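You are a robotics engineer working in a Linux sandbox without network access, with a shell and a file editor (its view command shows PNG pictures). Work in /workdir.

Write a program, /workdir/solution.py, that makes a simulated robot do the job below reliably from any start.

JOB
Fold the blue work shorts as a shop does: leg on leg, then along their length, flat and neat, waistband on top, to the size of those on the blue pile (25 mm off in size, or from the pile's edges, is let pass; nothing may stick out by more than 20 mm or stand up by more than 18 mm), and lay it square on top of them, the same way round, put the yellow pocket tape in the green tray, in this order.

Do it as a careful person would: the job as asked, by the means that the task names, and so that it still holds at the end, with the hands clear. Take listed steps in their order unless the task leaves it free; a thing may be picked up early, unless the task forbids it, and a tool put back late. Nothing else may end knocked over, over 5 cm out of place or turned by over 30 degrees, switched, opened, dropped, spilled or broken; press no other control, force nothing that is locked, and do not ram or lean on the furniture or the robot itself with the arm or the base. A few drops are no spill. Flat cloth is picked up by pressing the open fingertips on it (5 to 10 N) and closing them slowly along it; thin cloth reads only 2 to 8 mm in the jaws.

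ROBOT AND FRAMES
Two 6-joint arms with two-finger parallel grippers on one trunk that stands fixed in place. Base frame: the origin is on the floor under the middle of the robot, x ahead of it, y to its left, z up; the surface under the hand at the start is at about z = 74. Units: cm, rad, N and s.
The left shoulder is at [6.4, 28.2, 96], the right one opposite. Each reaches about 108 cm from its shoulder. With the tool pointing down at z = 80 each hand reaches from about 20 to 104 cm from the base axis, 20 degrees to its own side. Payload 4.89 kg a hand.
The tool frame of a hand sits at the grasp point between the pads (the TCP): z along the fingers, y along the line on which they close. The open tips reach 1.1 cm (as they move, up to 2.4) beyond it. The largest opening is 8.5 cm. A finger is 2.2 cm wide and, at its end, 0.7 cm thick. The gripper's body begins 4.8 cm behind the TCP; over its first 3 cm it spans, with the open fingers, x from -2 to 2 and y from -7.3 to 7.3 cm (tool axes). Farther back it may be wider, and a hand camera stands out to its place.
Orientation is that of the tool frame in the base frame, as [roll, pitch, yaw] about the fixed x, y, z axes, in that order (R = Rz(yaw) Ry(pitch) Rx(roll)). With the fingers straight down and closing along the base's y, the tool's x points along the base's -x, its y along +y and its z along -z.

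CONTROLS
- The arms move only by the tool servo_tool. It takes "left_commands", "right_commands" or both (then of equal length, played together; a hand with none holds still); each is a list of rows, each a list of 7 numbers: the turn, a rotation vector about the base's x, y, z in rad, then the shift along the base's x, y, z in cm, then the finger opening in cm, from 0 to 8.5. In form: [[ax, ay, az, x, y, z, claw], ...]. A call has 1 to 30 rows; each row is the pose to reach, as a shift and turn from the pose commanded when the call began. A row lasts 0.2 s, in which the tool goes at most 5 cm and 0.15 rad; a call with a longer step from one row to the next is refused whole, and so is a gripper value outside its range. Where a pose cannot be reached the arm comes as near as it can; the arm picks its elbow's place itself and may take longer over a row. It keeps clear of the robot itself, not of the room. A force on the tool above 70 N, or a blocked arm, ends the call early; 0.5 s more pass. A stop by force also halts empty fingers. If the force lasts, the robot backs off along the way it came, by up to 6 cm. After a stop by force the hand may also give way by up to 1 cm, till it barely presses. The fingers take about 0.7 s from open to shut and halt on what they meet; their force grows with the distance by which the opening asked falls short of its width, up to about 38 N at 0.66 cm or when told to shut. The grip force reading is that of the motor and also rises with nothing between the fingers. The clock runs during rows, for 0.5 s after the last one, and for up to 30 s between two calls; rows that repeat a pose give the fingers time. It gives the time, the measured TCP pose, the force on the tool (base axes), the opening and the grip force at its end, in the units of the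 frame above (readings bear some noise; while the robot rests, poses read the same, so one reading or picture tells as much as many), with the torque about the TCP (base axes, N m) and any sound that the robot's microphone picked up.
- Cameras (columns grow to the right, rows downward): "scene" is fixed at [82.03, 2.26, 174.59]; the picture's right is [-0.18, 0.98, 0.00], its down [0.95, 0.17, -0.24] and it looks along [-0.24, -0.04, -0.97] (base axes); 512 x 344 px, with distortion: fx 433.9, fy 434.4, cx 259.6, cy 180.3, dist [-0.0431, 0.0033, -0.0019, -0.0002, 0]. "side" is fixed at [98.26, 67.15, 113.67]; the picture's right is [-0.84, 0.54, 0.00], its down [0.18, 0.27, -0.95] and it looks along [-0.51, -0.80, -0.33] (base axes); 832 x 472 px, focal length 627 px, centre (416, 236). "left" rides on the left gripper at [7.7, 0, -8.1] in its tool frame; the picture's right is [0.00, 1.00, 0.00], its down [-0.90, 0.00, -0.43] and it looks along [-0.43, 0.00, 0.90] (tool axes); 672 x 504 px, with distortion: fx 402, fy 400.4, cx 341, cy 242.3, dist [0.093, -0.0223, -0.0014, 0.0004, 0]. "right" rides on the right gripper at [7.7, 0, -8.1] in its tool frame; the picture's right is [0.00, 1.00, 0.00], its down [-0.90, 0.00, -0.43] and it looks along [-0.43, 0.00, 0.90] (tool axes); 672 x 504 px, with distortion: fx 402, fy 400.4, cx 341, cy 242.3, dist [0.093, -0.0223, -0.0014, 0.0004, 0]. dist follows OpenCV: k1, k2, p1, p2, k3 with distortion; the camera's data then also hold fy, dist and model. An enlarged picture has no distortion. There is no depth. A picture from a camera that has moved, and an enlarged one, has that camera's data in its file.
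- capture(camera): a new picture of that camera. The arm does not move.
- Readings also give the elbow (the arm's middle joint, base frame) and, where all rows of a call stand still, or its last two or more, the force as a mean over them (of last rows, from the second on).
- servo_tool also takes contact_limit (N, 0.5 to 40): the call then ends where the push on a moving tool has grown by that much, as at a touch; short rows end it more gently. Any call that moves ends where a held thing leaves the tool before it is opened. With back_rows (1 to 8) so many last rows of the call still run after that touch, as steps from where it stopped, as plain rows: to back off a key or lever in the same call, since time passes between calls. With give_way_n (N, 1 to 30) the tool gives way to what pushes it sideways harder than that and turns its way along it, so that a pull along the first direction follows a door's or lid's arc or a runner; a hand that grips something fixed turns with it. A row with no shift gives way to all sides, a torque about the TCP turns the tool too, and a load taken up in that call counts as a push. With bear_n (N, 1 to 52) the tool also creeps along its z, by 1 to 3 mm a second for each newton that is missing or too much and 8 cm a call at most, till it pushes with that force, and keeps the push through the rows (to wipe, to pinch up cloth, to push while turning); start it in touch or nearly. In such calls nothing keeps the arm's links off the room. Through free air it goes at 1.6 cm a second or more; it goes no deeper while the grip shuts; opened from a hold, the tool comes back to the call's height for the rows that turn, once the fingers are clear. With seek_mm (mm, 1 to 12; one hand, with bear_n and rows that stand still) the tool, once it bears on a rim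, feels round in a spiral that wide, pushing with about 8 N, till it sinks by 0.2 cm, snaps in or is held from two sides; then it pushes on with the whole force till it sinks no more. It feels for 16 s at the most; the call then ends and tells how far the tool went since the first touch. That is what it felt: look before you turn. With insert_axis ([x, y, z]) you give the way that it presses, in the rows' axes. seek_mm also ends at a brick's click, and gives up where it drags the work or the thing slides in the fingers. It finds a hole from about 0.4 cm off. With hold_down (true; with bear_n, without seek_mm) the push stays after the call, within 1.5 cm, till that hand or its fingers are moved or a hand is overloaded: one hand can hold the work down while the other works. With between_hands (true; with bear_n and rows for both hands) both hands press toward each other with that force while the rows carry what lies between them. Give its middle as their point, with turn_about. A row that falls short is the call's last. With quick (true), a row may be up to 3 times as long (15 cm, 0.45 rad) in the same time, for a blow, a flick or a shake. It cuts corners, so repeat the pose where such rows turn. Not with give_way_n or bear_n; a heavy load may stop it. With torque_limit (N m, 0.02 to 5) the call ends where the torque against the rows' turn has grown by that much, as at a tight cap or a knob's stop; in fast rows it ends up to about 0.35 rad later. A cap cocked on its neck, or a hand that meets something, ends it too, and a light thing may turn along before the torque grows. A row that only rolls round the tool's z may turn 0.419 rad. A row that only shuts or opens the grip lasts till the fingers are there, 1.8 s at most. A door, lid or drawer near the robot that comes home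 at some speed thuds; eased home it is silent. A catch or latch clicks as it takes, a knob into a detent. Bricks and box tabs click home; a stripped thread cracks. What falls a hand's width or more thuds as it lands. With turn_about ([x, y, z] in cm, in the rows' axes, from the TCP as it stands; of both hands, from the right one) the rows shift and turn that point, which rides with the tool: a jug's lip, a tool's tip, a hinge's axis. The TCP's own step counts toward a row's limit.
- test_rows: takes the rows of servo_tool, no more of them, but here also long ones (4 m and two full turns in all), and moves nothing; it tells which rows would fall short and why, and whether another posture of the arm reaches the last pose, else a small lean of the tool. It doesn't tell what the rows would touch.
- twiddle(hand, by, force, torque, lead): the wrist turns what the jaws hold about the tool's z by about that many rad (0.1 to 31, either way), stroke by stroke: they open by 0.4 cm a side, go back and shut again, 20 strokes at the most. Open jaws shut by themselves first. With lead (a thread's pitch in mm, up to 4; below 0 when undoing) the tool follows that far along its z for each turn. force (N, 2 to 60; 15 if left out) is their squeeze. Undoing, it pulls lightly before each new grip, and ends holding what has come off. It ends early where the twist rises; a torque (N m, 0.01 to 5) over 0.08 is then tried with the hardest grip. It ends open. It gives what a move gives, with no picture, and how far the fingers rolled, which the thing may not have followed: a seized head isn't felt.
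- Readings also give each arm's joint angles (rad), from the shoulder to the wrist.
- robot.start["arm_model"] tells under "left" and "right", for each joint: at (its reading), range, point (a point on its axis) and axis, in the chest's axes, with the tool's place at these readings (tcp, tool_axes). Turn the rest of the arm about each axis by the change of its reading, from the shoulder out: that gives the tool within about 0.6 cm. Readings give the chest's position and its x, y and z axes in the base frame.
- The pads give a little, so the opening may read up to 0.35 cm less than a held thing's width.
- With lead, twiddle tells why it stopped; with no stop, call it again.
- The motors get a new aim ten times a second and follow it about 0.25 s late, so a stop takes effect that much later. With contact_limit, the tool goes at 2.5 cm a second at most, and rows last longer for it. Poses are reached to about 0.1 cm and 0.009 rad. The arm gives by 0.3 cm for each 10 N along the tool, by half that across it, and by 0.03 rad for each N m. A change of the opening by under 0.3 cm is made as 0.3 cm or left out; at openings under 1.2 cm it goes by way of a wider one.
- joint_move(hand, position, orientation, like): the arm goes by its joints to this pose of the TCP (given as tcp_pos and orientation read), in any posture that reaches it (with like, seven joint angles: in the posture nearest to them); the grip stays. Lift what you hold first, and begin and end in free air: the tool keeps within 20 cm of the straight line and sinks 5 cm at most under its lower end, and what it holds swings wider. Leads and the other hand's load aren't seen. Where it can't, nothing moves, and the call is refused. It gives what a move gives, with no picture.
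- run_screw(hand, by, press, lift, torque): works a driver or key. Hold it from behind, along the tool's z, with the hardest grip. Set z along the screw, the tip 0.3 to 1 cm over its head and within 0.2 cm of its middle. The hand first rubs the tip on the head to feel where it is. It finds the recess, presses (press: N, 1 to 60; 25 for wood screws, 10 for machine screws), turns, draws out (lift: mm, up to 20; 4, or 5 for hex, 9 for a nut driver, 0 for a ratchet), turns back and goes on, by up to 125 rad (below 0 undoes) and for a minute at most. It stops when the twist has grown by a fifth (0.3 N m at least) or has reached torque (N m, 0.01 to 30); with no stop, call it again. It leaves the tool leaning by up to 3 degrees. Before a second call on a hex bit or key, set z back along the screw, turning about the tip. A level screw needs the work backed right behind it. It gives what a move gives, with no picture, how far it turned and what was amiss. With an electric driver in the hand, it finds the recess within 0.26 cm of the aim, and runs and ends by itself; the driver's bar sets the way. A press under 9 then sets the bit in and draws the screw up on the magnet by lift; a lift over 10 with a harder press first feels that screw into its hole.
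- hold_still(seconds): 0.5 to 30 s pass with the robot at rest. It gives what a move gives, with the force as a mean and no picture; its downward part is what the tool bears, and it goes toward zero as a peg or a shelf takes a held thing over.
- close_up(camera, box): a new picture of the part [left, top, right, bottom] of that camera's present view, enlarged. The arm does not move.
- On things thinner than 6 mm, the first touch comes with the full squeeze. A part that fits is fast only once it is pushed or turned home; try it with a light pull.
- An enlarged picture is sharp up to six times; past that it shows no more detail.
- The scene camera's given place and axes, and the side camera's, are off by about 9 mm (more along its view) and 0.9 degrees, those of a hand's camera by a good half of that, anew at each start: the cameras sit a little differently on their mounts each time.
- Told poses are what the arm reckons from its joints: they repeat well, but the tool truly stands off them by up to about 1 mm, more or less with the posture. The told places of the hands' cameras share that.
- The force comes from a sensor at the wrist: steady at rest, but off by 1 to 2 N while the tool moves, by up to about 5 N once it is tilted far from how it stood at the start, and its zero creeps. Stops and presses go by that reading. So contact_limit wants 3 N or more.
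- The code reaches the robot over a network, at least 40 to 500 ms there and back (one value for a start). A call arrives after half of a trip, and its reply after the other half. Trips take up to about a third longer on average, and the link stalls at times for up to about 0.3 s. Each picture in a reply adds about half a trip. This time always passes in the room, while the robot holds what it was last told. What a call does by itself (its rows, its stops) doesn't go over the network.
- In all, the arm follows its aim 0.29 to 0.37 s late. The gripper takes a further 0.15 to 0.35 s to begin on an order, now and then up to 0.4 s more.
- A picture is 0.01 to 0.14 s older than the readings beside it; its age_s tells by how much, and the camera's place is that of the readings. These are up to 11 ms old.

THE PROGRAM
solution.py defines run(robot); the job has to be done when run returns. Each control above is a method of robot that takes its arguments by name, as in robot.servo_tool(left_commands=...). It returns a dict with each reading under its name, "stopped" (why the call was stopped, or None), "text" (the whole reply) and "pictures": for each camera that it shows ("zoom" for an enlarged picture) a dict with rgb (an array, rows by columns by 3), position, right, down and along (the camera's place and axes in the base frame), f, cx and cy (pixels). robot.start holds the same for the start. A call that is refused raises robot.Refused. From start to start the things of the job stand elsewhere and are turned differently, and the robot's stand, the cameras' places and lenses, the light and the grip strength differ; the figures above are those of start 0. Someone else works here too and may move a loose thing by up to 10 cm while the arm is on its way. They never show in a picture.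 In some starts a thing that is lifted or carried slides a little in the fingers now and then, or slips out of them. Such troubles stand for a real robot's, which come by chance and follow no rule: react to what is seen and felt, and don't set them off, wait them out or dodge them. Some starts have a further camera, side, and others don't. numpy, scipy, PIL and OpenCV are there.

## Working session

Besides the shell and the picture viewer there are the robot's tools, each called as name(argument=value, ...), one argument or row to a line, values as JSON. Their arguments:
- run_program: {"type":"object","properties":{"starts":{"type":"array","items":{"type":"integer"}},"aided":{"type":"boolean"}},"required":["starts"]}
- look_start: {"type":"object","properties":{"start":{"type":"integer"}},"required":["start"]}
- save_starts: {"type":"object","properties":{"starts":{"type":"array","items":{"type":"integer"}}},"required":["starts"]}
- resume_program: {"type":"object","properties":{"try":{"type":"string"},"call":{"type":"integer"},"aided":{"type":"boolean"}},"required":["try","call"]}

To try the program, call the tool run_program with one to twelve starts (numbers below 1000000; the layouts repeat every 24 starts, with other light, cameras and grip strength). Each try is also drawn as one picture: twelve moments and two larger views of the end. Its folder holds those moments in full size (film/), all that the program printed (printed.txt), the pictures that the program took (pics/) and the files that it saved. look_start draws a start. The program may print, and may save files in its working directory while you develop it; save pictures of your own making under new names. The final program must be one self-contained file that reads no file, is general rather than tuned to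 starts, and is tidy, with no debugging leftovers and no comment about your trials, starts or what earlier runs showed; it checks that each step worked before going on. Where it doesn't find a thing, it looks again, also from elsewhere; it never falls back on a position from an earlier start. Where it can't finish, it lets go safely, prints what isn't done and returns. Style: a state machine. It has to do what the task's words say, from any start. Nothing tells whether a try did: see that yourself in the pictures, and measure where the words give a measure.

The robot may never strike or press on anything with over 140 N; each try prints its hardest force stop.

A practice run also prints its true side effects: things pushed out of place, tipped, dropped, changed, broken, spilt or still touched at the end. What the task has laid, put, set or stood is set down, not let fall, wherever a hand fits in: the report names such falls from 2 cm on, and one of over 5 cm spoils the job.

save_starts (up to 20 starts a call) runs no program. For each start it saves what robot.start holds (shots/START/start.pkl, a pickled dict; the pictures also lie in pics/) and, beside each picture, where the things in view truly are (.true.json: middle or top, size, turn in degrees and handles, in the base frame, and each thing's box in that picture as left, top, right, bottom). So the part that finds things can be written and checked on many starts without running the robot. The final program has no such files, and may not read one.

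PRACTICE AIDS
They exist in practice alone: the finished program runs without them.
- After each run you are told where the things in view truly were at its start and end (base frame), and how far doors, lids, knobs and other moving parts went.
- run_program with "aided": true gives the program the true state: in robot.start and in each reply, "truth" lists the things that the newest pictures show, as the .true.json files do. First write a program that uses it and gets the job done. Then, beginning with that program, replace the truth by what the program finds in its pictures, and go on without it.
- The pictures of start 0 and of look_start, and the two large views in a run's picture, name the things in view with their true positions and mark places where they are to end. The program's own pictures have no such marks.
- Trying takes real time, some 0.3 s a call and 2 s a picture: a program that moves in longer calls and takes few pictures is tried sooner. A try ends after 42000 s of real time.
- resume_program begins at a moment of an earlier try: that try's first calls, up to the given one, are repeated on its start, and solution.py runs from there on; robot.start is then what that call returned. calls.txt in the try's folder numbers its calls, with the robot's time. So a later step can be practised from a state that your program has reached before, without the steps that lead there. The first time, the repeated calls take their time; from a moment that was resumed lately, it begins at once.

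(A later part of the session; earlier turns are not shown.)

```bash
cd /workdir; ls; ls dev; wc -l dev/core.py dev/job.py dev/dbg.py dev/e10.py; cat dev/core.py
```

```text
dev
pics
runs
shots
solution.py
start0
c1.py
c2.py
chain.py
core.py
core_e4.py
core_e5.py
dbg.py
e1.py
e10.py
e2.py
e3.py
e4.py
e5.py
e6.py
geo.py
job.py
kin.py
lays.pkl
lib0.py
m1.png
m15.png
m2.png
m3.png
m9.png
mk.sh
mock.py
mont.py
off.py
r1.py
r2.py
r3.py
r4.py
r5.py
r6.py
six.sh
skills.py
skills_e4.py
skills_e5.py
t1.py
t2.py
v1.py
v2.py
v3.py
w1.py
w2.py
w3.py
w4.py
w5.py
w6.py
w7.py
  693 dev/core.py
  722 dev/job.py
   76 dev/dbg.py
   43 dev/e10.py
 1534 total
"""Folds the work shorts onto their pile, then puts the pocket tape in the tray.

Lengths are in cm and angles in degrees, in the robot's base frame.
"""
from collections import Counter, namedtuple
from enum import Enum, auto
from itertools import combinations, product

import cv2
import numpy as np
from scipy.ndimage import gaussian_filter1d, map_coordinates
from scipy.optimize import least_squares
from scipy.spatial.transform import Rotation

HANDS = ("left", "right")
SIDE = {"left": 1.0, "right": -1.0}
OTHER = {"left": "right", "right": "left"}
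TABLE_Z = 74.0
UP = np.array([0.0, 0.0, 1.0])
DOWN = np.diag([-1.0, 1.0, -1.0])
WIDE = 8.5
FINGERTIP = 2.4

WAIST, BAND, SEAM, RISE, HIP, LENGTH = 37.6, 4.0, 23.0, 28.7, 27.3, 46.5
HALF_SHORTS = np.array([(0.0, 0.0), (0.0, WAIST / 2), (-27.0, HIP), (-LENGTH, 29.7), (-LENGTH, 5.5), (-RISE, 0.0)])
TAPE_LABEL_Z = TABLE_Z + 2.6
TAPE_GRIP_Z = TABLE_Z + 2.5
TRAY_MIDDLE_Z = TABLE_Z + 1.2
TRAY_OUTLINE = np.array([(-7.0, -4.3), (7.0, -4.3), (7.0, 4.3), (-7.0, 4.3)])
PILE_SIZE = np.array([26.9, 30.6])
PILE_TOP = TABLE_Z + 3.2
PILE_OUTLINE = np.array([(0.0, -0.2), (26.9, 0.0), (26.9, 19.0), (23.0, 19.0), (19.4, 21.2), (19.4, 28.8),
                         (18.0, 28.9), (17.9, 30.4), (4.0, 29.0), (0.0, 27.3)])


# ---------------------------------------------------------------- geometry

def first(items):
    """The first item that is there, or None."""
    return next((item for item in items if item is not None), None)


def unit(v):
    v = np.asarray(v, float)
    return v / max(np.linalg.norm(v), 1e-9)


def dist(a, b):
    return float(np.linalg.norm(np.asarray(a, float) - b))


def mix(a, b, share):
    return a + share * (b - a)


def heading(v):
    return float(np.degrees(np.arctan2(v[1], v[0])))


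def direction(degrees):
    return np.array([np.cos(np.radians(degrees)), np.sin(np.radians(degrees))])


def left_of(v):
    return np.array([-v[1], v[0]])


def wrap(degrees, period=360.0):
    return (degrees + period / 2) % period - period / 2


def at(xy, z):
    return np.array([xy[0], xy[1], z], float)


def turn(axis, degrees):
    return Rotation.from_rotvec(unit(axis) * np.radians(degrees)).as_matrix()


def tool(yaw, tilt=0.0, towards=None):
    """Fingers down and turned by yaw, then their tips swung by tilt towards a heading."""
    axis = at(-left_of(direction(yaw if towards is None else towards)), 0.0)
    return turn(axis, tilt) @ turn(UP, yaw) @ DOWN


class Arm:
    """Closed-form reach and link positions of one arm."""

    OFFSET, UPPER, FORE, WRIST, TOOL = 13.3, 42.5, 39.2, 10.0, 24.2

    def __init__(self, start, hand):
        self.side = SIDE[hand]
        self.base = np.add(start["arm_model"][hand]["point"][0], start["chest position"])

    def azimuth(self, pos):
        d = np.asarray(pos[:2], float) - self.base[:2]
        return heading(d) + self.side * np.degrees(np.arcsin(self.OFFSET / max(np.linalg.norm(d), 14.0)))

    def wrist(self, pos, rot):
        centre = pos - self.TOOL * rot[:, 2]
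        normal = at(left_of(direction(self.azimuth(centre))), 0.0)
        axis = unit(np.cross(rot[:, 2], normal))
        return centre, normal, axis, centre - self.WRIST * axis + self.side * self.OFFSET * normal

    def roll(self, pose):
        """How far the last joint is turned from the middle of its range."""
        axis = self.wrist(pose.pos, pose.rot)[2]
        return heading((-axis @ pose.rot[:, 0], axis @ pose.rot[:, 1]))

    def reaches(self, pos, rot, spare=1.5):
        _, normal, axis, wrist = self.wrist(pos, rot)
        return (17.0 < dist(wrist, self.base) < self.UPPER + self.FORE - spare
                and abs(normal @ rot[:, 2]) < 0.9 and axis @ rot[:, 0] < 0.9)

    def leaning(self, tip, rot):
        """The pose with the shut fingertips at tip, swung outward from rot as little as the reach asks."""
        axis = at(-left_of(direction(self.azimuth(tip))), 0.0)
        for tilt in np.arange(0.0, 100.0, 2.5):
            leaned = turn(axis, tilt) @ rot
            if leaned[2, 2] < 0.2 and self.reaches(tip - FINGERTIP * leaned[:, 2], leaned):
                return Pose(tip - FINGERTIP * leaned[:, 2], leaned)
        return None

    def spheres(self, pos, rot):
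        """Centres and radii of balls that cover the arm and its hand."""
        centre, normal, axis, wrist = self.wrist(pos, rot)
        line, span = unit(wrist - self.base), dist(wrist, self.base)
        along = (self.UPPER ** 2 - self.FORE ** 2 + span ** 2) / (2 * span)
        elbow = self.base + along * line + np.sqrt(max(self.UPPER ** 2 - along ** 2, 0)) * np.cross(line, normal)
        inward = -self.side * self.OFFSET * normal
        links = [(self.base + inward, elbow + inward, 7.5), (elbow + inward, elbow, 7.5), (elbow, wrist, 6.5),
                 (wrist, wrist + inward, 6.5), (wrist + inward - 3 * axis, centre, 6.5),
                 (centre - 3 * rot[:, 2], pos - 12 * rot[:, 2], 6.0),
                 (pos + rot @ [0, -5, -7], pos + rot @ [0, 5, -7], 4.0),
                 (pos + rot @ [0, -4, -1], pos + rot @ [0, 4, -1], 3.0),
                 (pos + rot @ [4, 0, -12], pos + rot @ [8, 0, -9], 4.0)]
        parts = [np.linspace([*a, r], [*b, r], int(dist(a, b) / 3) + 2) for a, b, r in links]
        return np.vstack(parts)


# ---------------------------------------------------------------- motion

class Trouble(Exception):
    """A step did not go as planned; the state machine decides how to go on."""


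class Pose(namedtuple("Pose", "pos rot grip", defaults=(None, None, None))):

    @property
    def tip(self):
        return self.pos + FINGERTIP * self.rot[:, 2]


class Move:
    """Rows of 0.2 s for one or both hands, put together leg by leg and then played."""

    def __init__(self, body):
        self.body = body
        self.rows = [dict(body.aim)]
        self.hands = set()

    def end(self, hand):
        return self.rows[-1][hand]

    def to(self, goals, step=4.5, rows=1, smooth=False):
        """A straight leg to the goals; what a goal leaves out stays as it is."""
        legs = {}
        for hand, goal in goals.items():
            start = self.end(hand)
            shift = np.zeros(3) if goal.pos is None else goal.pos - start.pos
            spin = np.zeros(3) if goal.rot is None else Rotation.from_matrix(goal.rot @ start.rot.T).as_rotvec()
            legs[hand] = start, shift, spin, 0.0 if goal.grip is None else goal.grip - start.grip
            rows = max(rows, np.linalg.norm(shift) / step, np.linalg.norm(spin) / (0.03 * max(step, 4.5)))
        count = int(np.ceil(rows * (1.5 if smooth else 1.0) - 1e-6))
        for s in np.arange(1, count + 1) / count:
            s = s * s * (3 - 2 * s) if smooth else s
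            self.rows.append({**self.rows[-1], **{
                hand: Pose(start.pos + s * shift, Rotation.from_rotvec(s * spin).as_matrix() @ start.rot, start.grip + s * widen)
                for hand, (start, shift, spin, widen) in legs.items()}})
        self.hands.update(goals)
        return self

    def shift(self, hands, by, grip=None, **pace):
        return self.to({h: Pose(self.end(h).pos + by, None, grip) for h in hands}, **pace)

    def wait(self, hands, rows, grip=None):
        """Stays in place but for a hair's breadth, as rows that stand still would each wait for the fingers."""
        for row in range(rows):
            self.to({h: Pose(self.end(h).pos + (0.05 * (-1) ** row, 0.0, 0.0), None,
                             None if grip is None else mix(self.end(h).grip, grip, 1 / (rows - row))) for h in hands})
        return self

    def run(self, **options):
        stopped = self.play(**options)
        if stopped:
            raise Trouble(stopped)

    def play(self, **options):
        """Returns why the robot stopped early, or None."""
        body = self.body
        for first in range(1, len(self.rows), 30):
            part, commands, quick = self.rows[first:first + 30], {}, False
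            for hand in self.hands:
                base = body.aim[hand]
                rows = [[*Rotation.from_matrix(row[hand].rot @ base.rot.T).as_rotvec(), *(row[hand].pos - base.pos),
                         np.clip(row[hand].grip, 0.0, WIDE)] for row in part]
                steps = np.diff([[0.0] * 7] + rows, axis=0)
                quick |= bool(np.linalg.norm(steps[:, 3:6], axis=1).max() > 4.98
                              or np.linalg.norm(steps[:, :3], axis=1).max() > 0.149)
                commands[hand + "_commands"] = np.round(rows, 4).tolist()
            body.state = body.robot.servo_tool(**commands, **options, **({"quick": True} if quick else {}))
            for hand in self.hands:
                body.aim[hand] = Pose(body.pos(hand), body.rot(hand), part[-1][hand].grip)
            if body.state["stopped"]:
                return body.state["stopped"]
            if any(dist(body.pos(h), part[-1][h].pos) > 2.5 or dist(body.rot(h), part[-1][h].rot) > 0.12 for h in self.hands):
                return "an arm fell short"
        return None


class Body:
    """The robot's two hands: where they are, and what they see."""

    CAMERA = np.array([7.7, 0.0, -8.1])
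    SIGHT = 21.0

    def __init__(self, robot):
        self.robot = robot
        self.state = robot.start
        self.arm = {h: Arm(robot.start, h) for h in HANDS}
        self.mounting = {h: np.zeros(6) for h in HANDS}
        self.aim = {h: Pose(self.pos(h), self.rot(h), WIDE if self.opening(h) > 1.6 else 0.0) for h in HANDS}

    def pos(self, hand):
        return np.array(self.state[hand + "_tcp_pos"], float)

    def rot(self, hand):
        return Rotation.from_euler("xyz", self.state[hand + "_orientation"]).as_matrix()

    def opening(self, hand):
        return self.state[hand + "_opening"]

    def move(self):
        return Move(self)

    def gap(self, poses):
        """The least distance between the two arms."""
        a, b = (self.arm[h].spheres(poses[h].pos, poses[h].rot) for h in HANDS)
        return float((np.linalg.norm(a[:, None, :3] - b[:, :3], axis=2) - a[:, None, 3] - b[:, 3]).min())

    def viewpoint(self, hand, target, distance, yaw=None, least=0.0):
        """The most upright pose from which the camera sees a place on the table clear of the fingers."""
        arm = self.arm[hand]
        azimuth = arm.azimuth(target)
        side = at(left_of(direction(azimuth if yaw is None else yaw)), 0.0)
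        for slant in np.radians(np.arange(least, 70.0, 4.0)):
            sight = at(np.sin(slant) * direction(azimuth), -np.cos(slant))
            y = unit(side - (side @ sight) * sight)
            z = turn(y, self.SIGHT) @ sight
            rot = np.column_stack([np.cross(y, z), y, z])
            pos = at(target, TABLE_Z) - distance * sight - rot @ self.CAMERA
            if arm.reaches(pos, rot):
                return Pose(pos, rot, WIDE)
        raise Trouble("no view of that place")

    def capture(self, camera):
        """A picture, with the parts that the robot itself hides marked."""
        pic = dict(self.robot.capture(camera=camera)["pictures"][camera], camera=camera)
        pic["hidden"] = robot_mask(pic, camera, {h: (self.arm[h], self.pos(h), self.rot(h), self.opening(h)) for h in HANDS})
        return remounted(pic, self.mounting.get(camera, np.zeros(6)))


# ---------------------------------------------------------------- pictures

def camera_axes(pic):
    return np.array([pic["right"], pic["down"], pic["along"]], float).T


def remounted(pic, error):
    """The picture with its camera shifted and turned by the error, in the camera's own axes."""
    axes = camera_axes(pic)
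    right, down, along = (axes @ Rotation.from_rotvec(error[3:], degrees=True).as_matrix()).T
    return {**pic, "position": pic["position"] + axes @ error[:3], "right": right, "down": down, "along": along}


def mounting_error(sightings):
    """The camera's error that makes its sightings of one mark agree, and the worst miss that is left."""
    def misses(x):
        found = []
        for pic, point in sightings:
            moved = remounted(pic, x[:6])
            ray = camera_axes(moved) @ camera_axes(pic).T @ (point - pic["position"])
            found.append((moved["position"] + ray * (point[2] - moved["position"][2]) / ray[2])[:2] - x[6:])
        return np.ravel(found)

    fit = least_squares(lambda x: np.r_[misses(x) / 0.15, x[:6] / 0.5], np.r_[np.zeros(6), sightings[-1][1][:2]]).x
    return fit[:6], np.abs(misses(fit)).max()


def project(pic, points):
    d = np.asarray(points, np.float32) - np.float32(pic["position"])
    depth = d @ np.float32(pic["along"])
    safe = np.maximum(depth, 0.5)
    x, y = d @ np.float32(pic["right"]) / safe, d @ np.float32(pic["down"]) / safe
    k1, k2, p1, p2, _ = pic.get("dist", np.zeros(5))
    r2 = np.minimum(x * x + y * y, 1.5)
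    gain = 1 + r2 * (k1 + r2 * k2)
    u = pic["cx"] + pic["f"] * (x * gain + 2 * p1 * x * y + p2 * (r2 + 2 * x * x))
    v = pic["cy"] + pic.get("fy", pic["f"]) * (y * gain + 2 * p2 * x * y + p1 * (r2 + 2 * y * y))
    return np.stack([u, v], -1).astype(np.float32), depth


def robot_mask(pic, camera, hands):
    mask = np.zeros(pic["rgb"].shape[:2], np.uint8)
    for hand, (arm, pos, rot, opening) in hands.items():
        if hand == camera:
            for side in (-1, 1):
                inner = opening / 2 - 0.25
                finger = [(x, side * y, z) for x in (-1.4, 1.4) for y, z in
                          ((inner, 2.5 - 0.017 * opening ** 2), (inner + 1.5, 2.5 - 0.017 * opening ** 2),
                           (inner + 3.6, -3.5), (inner - 0.6, -5.0), (inner + 3.6, -5.0))]
                pixels, _ = project(pic, pos + np.array(finger) @ rot.T)
                cv2.fillConvexPoly(mask, cv2.convexHull(pixels.astype(np.int32)), 1)
        else:
            balls = arm.spheres(pos, rot)
            for pixel, depth, radius in zip(*project(pic, balls[:, :3]), balls[:, 3]):
                if depth > 8.0:
                    cv2.circle(mask, (int(pixel[0]), int(pixel[1])), int(1.15 * pic["f"] * radius / depth), 1, -1)
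    return mask.astype(bool)


class Grid:
    """Square cells over the table's plane: columns run along x, rows along y."""

    CELL = 0.25
    ORIGIN = np.array([5.0, -80.0])
    SHAPE = (660, 540)
    XY = ORIGIN + CELL * np.dstack(np.meshgrid(np.arange(SHAPE[1]), np.arange(SHAPE[0])))

    @classmethod
    def cells(cls, xy):
        return np.round((np.asarray(xy) - cls.ORIGIN) / cls.CELL).astype(np.int32)

    @classmethod
    def fill(cls, polygon):
< truncated lines 408-455 >
...h its colours taken relative to the table's."""

    def __init__(self, pic, z=TABLE_Z, table=None):
        pixels, depth = project(pic, np.dstack([Grid.XY, np.full(Grid.SHAPE, z)]))
        rgb = cv2.remap(pic["rgb"], pixels, None, cv2.INTER_LINEAR)
        free = np.uint8(~pic["hidden"])
        free[:2] = free[-2:] = free[:, :2] = free[:, -2:] = 0
        self.seen = cv2.remap(free, pixels, None, cv2.INTER_NEAREST).astype(bool) & (depth > 1.0)
        colour = np.log(cv2.GaussianBlur(rgb.astype(np.float32), (0, 0), 0.8) + 3.0)
        where = self.seen if table is None else self.seen & table
        samples = colour[where][::7] if where.sum() > 700 else colour.reshape(-1, 3)[::7]
        warm = 2 * samples[:, 0] - samples[:, 2]
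        white = np.median(samples[warm >= np.percentile(warm, 85)], axis=0)
        colour -= white
        self.light = colour[..., 0]
        self.green = colour[..., 1] - colour[..., 0]
        self.blue = colour[..., 2] - colour[..., 0]
        grey = np.log(cv2.GaussianBlur(pic["rgb"].astype(np.float32).sum(2), (0, 0), 0.7) + 10.0)
        self.grey = cv2.GaussianBlur(cv2.remap(grey, pixels, None, cv2.INTER_LINEAR), (0, 0), 0.8)

    def table(self):
        return self.seen & (self.light > -0.42) & (np.abs(self.blue) < 0.12) & (np.abs(self.green) < 0.07)

    def cloth(self):
        return (self.seen & (self.blue - 0.2 * self.light > 0.3) & (self.blue > -0.1) & (self.light < -0.3)
                & (self.green < 0.72 * self.blue + 0.08))

    def yellow(self):
        return self.seen & (self.blue < -0.55) & (self.green < 0.1) & (self.green > -0.4) & (self.light > -0.9)

    def tray(self):
        return self.seen & (self.green > 0.4) & (self.green - self.blue > 0.3)


def cloth_in(views):
    """Cells that some view shows as cloth and none as bare table."""
    return np.any([v.cloth() for v in views], axis=0) & ~np.any([v.table() for v in views], axis=0)


def best_span(values):
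    """First and last index of the run with the largest sum."""
    total = np.r_[0.0, np.cumsum(values)]
    last = int(np.argmax(total - np.minimum.accumulate(total)))
    return int(np.argmin(total[:last + 1])), last


class Table:
    """The rectangle of the table top; inward points from its near edge to its far edge."""

    def __init__(self, views):
        votes = np.zeros(Grid.SHAPE, np.float32)
        for v in views:
            plain = v.table()
            votes += np.where(plain, np.clip(1.4 + 5 * v.light, -0.3, 1), np.where(v.cloth() | v.tray(), -0.05, -1.0)) * v.seen
        votes = np.clip(votes, -1, 1) - 0.02
        parts = Grid.blobs(Grid.morph(votes > 0.5, cv2.MORPH_OPEN, 1.5), 1500.0)
        if not parts:
            raise Trouble("the table is not in view")
        (cx, cy), (w, h), angle = cv2.minAreaRect(Grid.outline(parts[0]).astype(np.float32))
        angle += 90.0 if w > h else 0.0
        angle += 180.0 if direction(angle) @ (cx, cy) < 0 else 0.0
        fits = [self.fit(votes, np.array([cx, cy]), angle + change) for change in np.arange(-6.0, 6.1, 1.0)]
        _, self.yaw, self.middle, self.half = max(fits, key=lambda f: f[0])
        self.yaw = wrap(self.yaw)
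        self.inward = direction(self.yaw)
        self.across = left_of(self.inward)
        self.mask = self.clearance(Grid.XY) > 0.0

    @staticmethod
    def fit(votes, middle, yaw):
        steps = np.arange(-80.0, 80.0, 0.5)
        axes = np.array([direction(yaw), left_of(direction(yaw))])
        cut = Grid.read(votes, middle + steps[:, None, None] * axes[0] + steps[None, :, None] * axes[1])
        rows, cols = (130, 190), (90, 230)
        for _ in range(3):
            rows = best_span(cut[:, cols[0]:cols[1]].sum(1))
            cols = best_span(cut[rows[0]:rows[1]].sum(0))
        spans = np.array([rows, cols]) * 0.5 - 80.25
        return cut[rows[0]:rows[1], cols[0]:cols[1]].sum(), yaw, middle + spans.mean(1) @ axes, np.diff(spans)[:, 0] / 2

    def clearance(self, xy):
        """How far a point lies inside the nearest edge."""
        d = np.asarray(xy) - self.middle
        return np.minimum(self.half[0] - np.abs(d @ self.inward), self.half[1] - np.abs(d @ self.across))


def inward_at(mask, point, radius=5.0):
    inside = Grid.XY[mask]
    return unit(inside[np.linalg.norm(inside - point, axis=1) < radius].mean(0) - point)


def corners(mask, radius=4.0):
    """Convex corners of an outline, the sharpest first, as (tip, inward direction, opening angle)."""
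    size = 2 * int(radius / Grid.CELL) + 1
    disc = cv2.getStructuringElement(cv2.MORPH_ELLIPSE, (size, size)).astype(np.float32)
    line = Grid.outline(mask)
    angle = 360.0 * Grid.read(cv2.filter2D(mask.astype(np.float32), -1, disc / disc.sum()), line)
    found = []
    for k in np.argsort(angle):
        if angle[k] > 150.0:
            break
        if all(dist(line[k], tip) > 1.5 * radius for tip, _, _ in found):
            found.append((line[k], inward_at(mask, line[k]), float(angle[k])))
    return found


class Frame:
    """Axes of a thing on the table: a runs along its length, b to the right of that."""

    def __init__(self, origin, yaw):
        self.origin, self.yaw = np.asarray(origin, float), yaw
        self.a = direction(yaw)
        self.b = -left_of(self.a)

    def place(self, ab):
        return self.origin + np.asarray(ab, float) @ np.array([self.a, self.b])

    def local(self, xy):
        return (np.asarray(xy) - self.origin) @ np.array([self.a, self.b]).T

    def moved(self, ab):
        return Frame(self.place(ab), self.yaw)

    def along(self, points, weights=None):
        """The frame shifted sideways and turned so that its a axis runs through the points."""
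        slope, offset = np.polyfit(*self.local(points).T, 1, w=weights)
        return Frame(self.place((0.0, offset)), self.yaw - np.degrees(np.arctan(slope)))


def patch(a_range, b_range, count=8):
    return np.array([(a, b) for a in np.linspace(*a_range, count) for b in np.linspace(*b_range, count)])


def line_between(start, end, spacing=0.5):
    return np.linspace(start, end, int(dist(start, end) / spacing) + 2)


def along_outline(polygon, spacing=1.0):
    return np.vstack([line_between(p, q, spacing)[:-1] for p, q in zip(polygon, np.roll(polygon, -1, axis=0))])


def whole_part(view, mask, table, least, most):
    """The largest part of the mask on the table, if its area is right and all of it is in the picture."""
    parts = Grid.blobs(Grid.morph(mask & (table.clearance(Grid.XY) > -1.0), cv2.MORPH_CLOSE, 0.5), least)
    return next((part for part in parts if Grid.area(part) < most and view.seen[Grid.morph(part, cv2.MORPH_DILATE, 0.5)].all()), None)


def find_tape(pic, table):
    view = TopView(pic, TAPE_LABEL_Z, table.mask)
    part = whole_part(view, view.yellow(), table, 8.0, 50.0)
    if part is None:
        return None
    label = part & (view.light < -0.7) & (view.blue > -0.3)
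    return Frame(Grid.XY[label if Grid.area(label) > 2.0 else part].mean(0), table.yaw)


def find_tray(pic, table):
    view = TopView(pic, TRAY_MIDDLE_Z, table.mask)
    part = whole_part(view, view.tray(), table, 70.0, 250.0)
    if part is None:
        return None
    middle, (w, h), angle = cv2.minAreaRect(Grid.outline(part).astype(np.float32))
    return Frame(middle, angle + (90.0 if h > w else 0.0))


def find_pile(pics, table):
    """The pile's frame, from the corner where its fold meets its straight side."""
    views = [TopView(pic, PILE_TOP - 0.6, table.mask) for pic in pics]
    cloth = Grid.morph(cloth_in(views) & (table.clearance(Grid.XY) > -2.0), cv2.MORPH_CLOSE, 0.5)
    votes = (cloth.astype(np.float32) - (np.any([v.table() for v in views], axis=0) & ~cloth))[::4, ::4]
    middle, best = PILE_SIZE / 2, (-np.inf,)
    for yaw in range(0, 360, 6):
        shape = np.round(Frame((25, 25), yaw).place(PILE_OUTLINE - middle) * 16).astype(np.int32)
        inside = cv2.fillPoly(np.zeros((51, 51), np.uint8), [shape], 1, shift=4)
        ring = cv2.dilate(inside, np.ones((5, 5), np.uint8)) - inside
        score = cv2.filter2D(votes, -1, (inside / inside.sum() - ring / ring.sum()).astype(np.float32) / 2)
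        cell = np.unravel_index(np.argmax(score), score.shape)
        best = max(best, (score[cell], yaw, *Grid.XY[::4, ::4][cell]))
    if best[0] < 0.7:
        return None
    outside, rim = Grid.outside(cloth), along_outline(PILE_OUTLINE) - middle
    start = np.array(best[1:])
    fit = least_squares(lambda p: outside(Frame(p[1:] + start[1:] - 10.0, p[0] + start[0] - 10.0).place(rim)), [10.0] * 3,
                        loss="cauchy", f_scale=0.5, diff_step=0.01).x + start - 10.0
    return Frame(fit[1:], wrap(fit[0])).moved(-middle)


Waist = namedtuple("Waist", "seam grips whole")


class Shorts:
    """The shorts as they lie on the table, seen from above."""

    def __init__(self, views, mask):
        self.views, self.mask = views, mask
        self.outside = Grid.outside(mask)
        self.middle = Grid.XY[mask].mean(0)
        self.area = Grid.area(mask)
        self.seen = np.any([view.seen for view in views], axis=0)

    def all_in_view(self, table):
        rim = Grid.morph(self.mask, cv2.MORPH_DILATE, 1.0) & ~self.mask & table.mask
        return bool(rim.any() and self.seen[rim].mean() > 0.95)

    def edge(self, start, way, most):
        """How far one goes from start before leaving the cloth."""
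        steps = np.arange(0.0, most, 0.1)
        inside = self.outside(start + steps[:, None] * way) < 0.0
        return most if inside.all() else float(steps[np.argmin(inside)])

    def trace(self, course, stray):
        """Follows a stitched line that keeps within stray of the course; gives its points and how plain each is."""
        along = np.gradient(course, axis=0)
        across = along[:, ::-1] * (-1.0, 1.0) / np.maximum(np.linalg.norm(along, axis=1, keepdims=True), 1e-9)
        strip = course[:, None] + np.arange(-stray - 0.5, stray + 0.51, 0.25)[:, None] * across[:, None]
        gain = 0.0
        for view in self.views:
            grey = Grid.sample(view.grey, strip)
            valley = np.minimum(grey[:, :-4], grey[:, 4:]) - grey[:, 2:-2]
            faint = np.maximum(grey[:, :-4], grey[:, 4:]) - grey[:, 2:-2] < 0.2
            gain = np.maximum(gain, np.clip((valley - 0.008) / 0.018, 0.0, 1.4) * faint * Grid.read(view.seen, strip[:, 2:-2]))
        gain *= self.outside(strip[:, 2:-2]) < -0.9
        total, steps = gain[0], []
        for row in gain[1:]:
            ways = np.array([np.r_[-np.inf, total[:-1]] - 0.3, total, np.r_[total[1:], -np.inf] - 0.3])
            total = ways.max(0) + row
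            steps.append(ways.argmax(0) - 1)
        path = [int(total.argmax())]
        for step in steps[::-1]:
            path.insert(0, path[0] + step[path[0]])
        index = np.arange(len(gain))
        return strip[index, np.add(path, 2)], np.minimum(gain[index, path], 1.0)

    def waist(self):
        """The waistband, if its line and the centre seam that meets it are in view."""
        core = Grid.depth(self.mask) > BAND + 0.4
        if Grid.area(core) < 100.0:
            return None
        course = gaussian_filter1d(Grid.outline(core), 6.0, axis=0, mode="wrap")[::2]
        points, plain = self.trace(np.vstack([course, course[:70]]), 2.0)
        for _ in range(4):
            first, last = best_span(plain - 0.6)
            if last - first < 20:
                return None
            band = points[first:last]
            plain[np.isin(np.arange(len(plain)) % len(course), np.arange(first, last) % len(course))] = 0.0
            frame = Frame(band[len(band) // 2], heading(band[-4] - band[3]) + 90.0)
            if self.outside(frame.place((3.0, 0.0))) < self.outside(frame.place((-3.0, 0.0))):
                frame = Frame(frame.origin, frame.yaw + 180.0)
            seam, sure = self.trace(line_between(*frame.place([(-3.0, 0.0), (-17.0, 0.0)])), dist(band[0], band[-1]) / 2 + 4.0)
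            if sure.mean() > 0.7:
                frame = frame.along(seam, sure)
                frame = frame.moved((frame.local(band[np.argmin(np.abs(frame.local(band)[:, 1]))])[0], 0.0))
                halves = [self.band_half(frame, side) for side in (-1.0, 1.0)]
                if all(halves) and dist(halves[0][0], halves[1][0]) > 19.0:
                    return Waist(self.seam(frame), [half[:2] for half in halves], all(half[2] for half in halves))
        return None

    def band_half(self, frame, side):
        """A place on the band's line to one side of the seam, the way to the band's edge there, and if that is its corner."""
        points, plain = self.trace(line_between(frame.origin, frame.place((0.0, side * WAIST / 2))), 6.0)
        last = int(np.argmax(np.cumsum(plain - 0.45)))
        if last < 14 or abs(frame.local(points[2])[0]) > 1.5:
            return None
        way = unit(points[last - 2] - points[max(last - 18, 0)])
        outward = side * left_of(way)
        start = points[last - 6]
        run = self.edge(start + 1.2 * outward, way, 10.0)
        length = dist(start, frame.origin) + run
        length = length if length < WAIST / 2 + 2.0 else min(dist(points[last], frame.origin) + 0.7, WAIST / 2)
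        if length > 15.5:
            return start + (length - dist(start, frame.origin) - 2.2) * way, outward, True
        return points[int(np.clip(4.0 * length - 42.0, 6, last - 4))], outward, False

    def seam(self, frame):
        """Both ends of the centre seam, at the band's line and at the crotch, if all of it lies open."""
        points, plain = self.trace(line_between(*frame.place([(-1.0, 0.0), (2.0 - SEAM, 0.0)])), 3.0)
        if plain.mean() < 0.6 or plain[-12:].mean() < 0.4:
            return None
        top = frame.along(points[:14], plain[:14] + 0.01).origin
        end = frame.along(points[-14:], plain[-14:] + 0.01).moved((4.0 - SEAM, 0.0))
        crotch = end.place((-self.edge(end.origin, -end.a, 10.0), 0.0))
        return (top, crotch) if -2.5 < dist(top, crotch) - SEAM < 3.5 else None

    def doubled(self, guess):
        """The frame at the waist's end of the fold of shorts that lie leg on leg."""
        frame = guess
        for _ in range(2):
            starts = frame.place([(a, 10.0) for a in np.arange(-26.0, -3.9, 1.0)])
            frame = frame.along([start - self.edge(start, -frame.b, 16.0) * frame.b for start in starts])
        ahead = np.median([self.edge(frame.place((-10.0, b)), frame.a, 18.0) for b in np.arange(2.0, 14.0)])
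        return frame.moved((ahead - 10.0, 0.0))

    def covers(self, polygon, table, margin):
        """The share of a shape, but for a margin and what lies off the table, that is cloth."""
        core = (Grid.depth(Grid.fill(polygon)) > margin) & (table.clearance(Grid.XY) > 2.0) & self.seen
        return float(self.mask[core].mean()) if core.any() else 0.0

    def beyond(self, polygon):
        """How far the cloth sticks out of a shape."""
        return float(Grid.depth(~Grid.fill(polygon))[self.mask].max())
```

```bash
cd /workdir; sed -n 300,375p dev/core.py
```

```text
def project(pic, points):
    d = np.asarray(points, np.float32) - np.float32(pic["position"])
    depth = d @ np.float32(pic["along"])
    safe = np.maximum(depth, 0.5)
    x, y = d @ np.float32(pic["right"]) / safe, d @ np.float32(pic["down"]) / safe
    k1, k2, p1, p2, _ = pic.get("dist", np.zeros(5))
    r2 = np.minimum(x * x + y * y, 1.5)
    gain = 1 + r2 * (k1 + r2 * k2)
    u = pic["cx"] + pic["f"] * (x * gain + 2 * p1 * x * y + p2 * (r2 + 2 * x * x))
    v = pic["cy"] + pic.get("fy", pic["f"]) * (y * gain + 2 * p2 * x * y + p1 * (r2 + 2 * y * y))
    return np.stack([u, v], -1).astype(np.float32), depth


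def robot_mask(pic, camera, hands):
    mask = np.zeros(pic["rgb"].shape[:2], np.uint8)
    for hand, (arm, pos, rot, opening) in hands.items():
        if hand == camera:
            for side in (-1, 1):
                inner = opening / 2 - 0.25
                finger = [(x, side * y, z) for x in (-1.4, 1.4) for y, z in
                          ((inner, 2.5 - 0.017 * opening ** 2), (inner + 1.5, 2.5 - 0.017 * opening ** 2),
                           (inner + 3.6, -3.5), (inner - 0.6, -5.0), (inner + 3.6, -5.0))]
                pixels, _ = project(pic, pos + np.array(finger) @ rot.T)
                cv2.fillConvexPoly(mask, cv2.convexHull(pixels.astype(np.int32)), 1)
        else:
            balls = arm.spheres(pos, rot)
            for pixel, depth, radius in zip(*project(pic, balls[:, :3]), balls[:, 3]):
                if depth > 8.0:
                    cv2.circle(mask, (int(pixel[0]), int(pixel[1])), int(1.15 * pic["f"] * radius / depth), 1, -1)
    return mask.astype(bool)


class Grid:
    """Square cells over the table's plane: columns run along x, rows along y."""

    CELL = 0.25
    ORIGIN = np.array([5.0, -80.0])
    SHAPE = (660, 540)
    XY = ORIGIN + CELL * np.dstack(np.meshgrid(np.arange(SHAPE[1]), np.arange(SHAPE[0])))

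    @classmethod
    def cells(cls, xy):
        return np.round((np.asarray(xy) - cls.ORIGIN) / cls.CELL).astype(np.int32)

    @classmethod
    def fill(cls, polygon):
        return cv2.fillPoly(np.zeros(cls.SHAPE, np.uint8), [cls.cells(polygon)], 1).astype(bool)

    @classmethod
    def read(cls, image, xy):
        c = cls.cells(xy)
        return image[np.clip(c[..., 1], 0, cls.SHAPE[0] - 1), np.clip(c[..., 0], 0, cls.SHAPE[1] - 1)]

    @classmethod
    def sample(cls, image, xy):
        cells = (np.reshape(xy, (-1, 2)) - cls.ORIGIN) / cls.CELL
        return map_coordinates(image, cells.T[::-1], order=1, mode="nearest").reshape(np.shape(xy)[:-1])

    @classmethod
    def morph(cls, mask, operation, radius):
        size = 2 * int(round(radius / cls.CELL)) + 1
        disc = cv2.getStructuringElement(cv2.MORPH_ELLIPSE, (size, size))
        return cv2.morphologyEx(mask.astype(np.uint8), operation, disc).astype(bool)

    @classmethod
    def depth(cls, mask):
        """How far each cell lies inside the mask."""
        return cls.CELL * cv2.distanceTransform(mask.astype(np.uint8), cv2.DIST_L2, 5)

    @classmethod
    def outside(cls, mask):
        """A function that gives how far points lie outside the mask; inside, it is below zero."""
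        field = cls.depth(~mask) - cls.depth(mask)
        return lambda xy: cls.sample(field, xy)

    @classmethod
```

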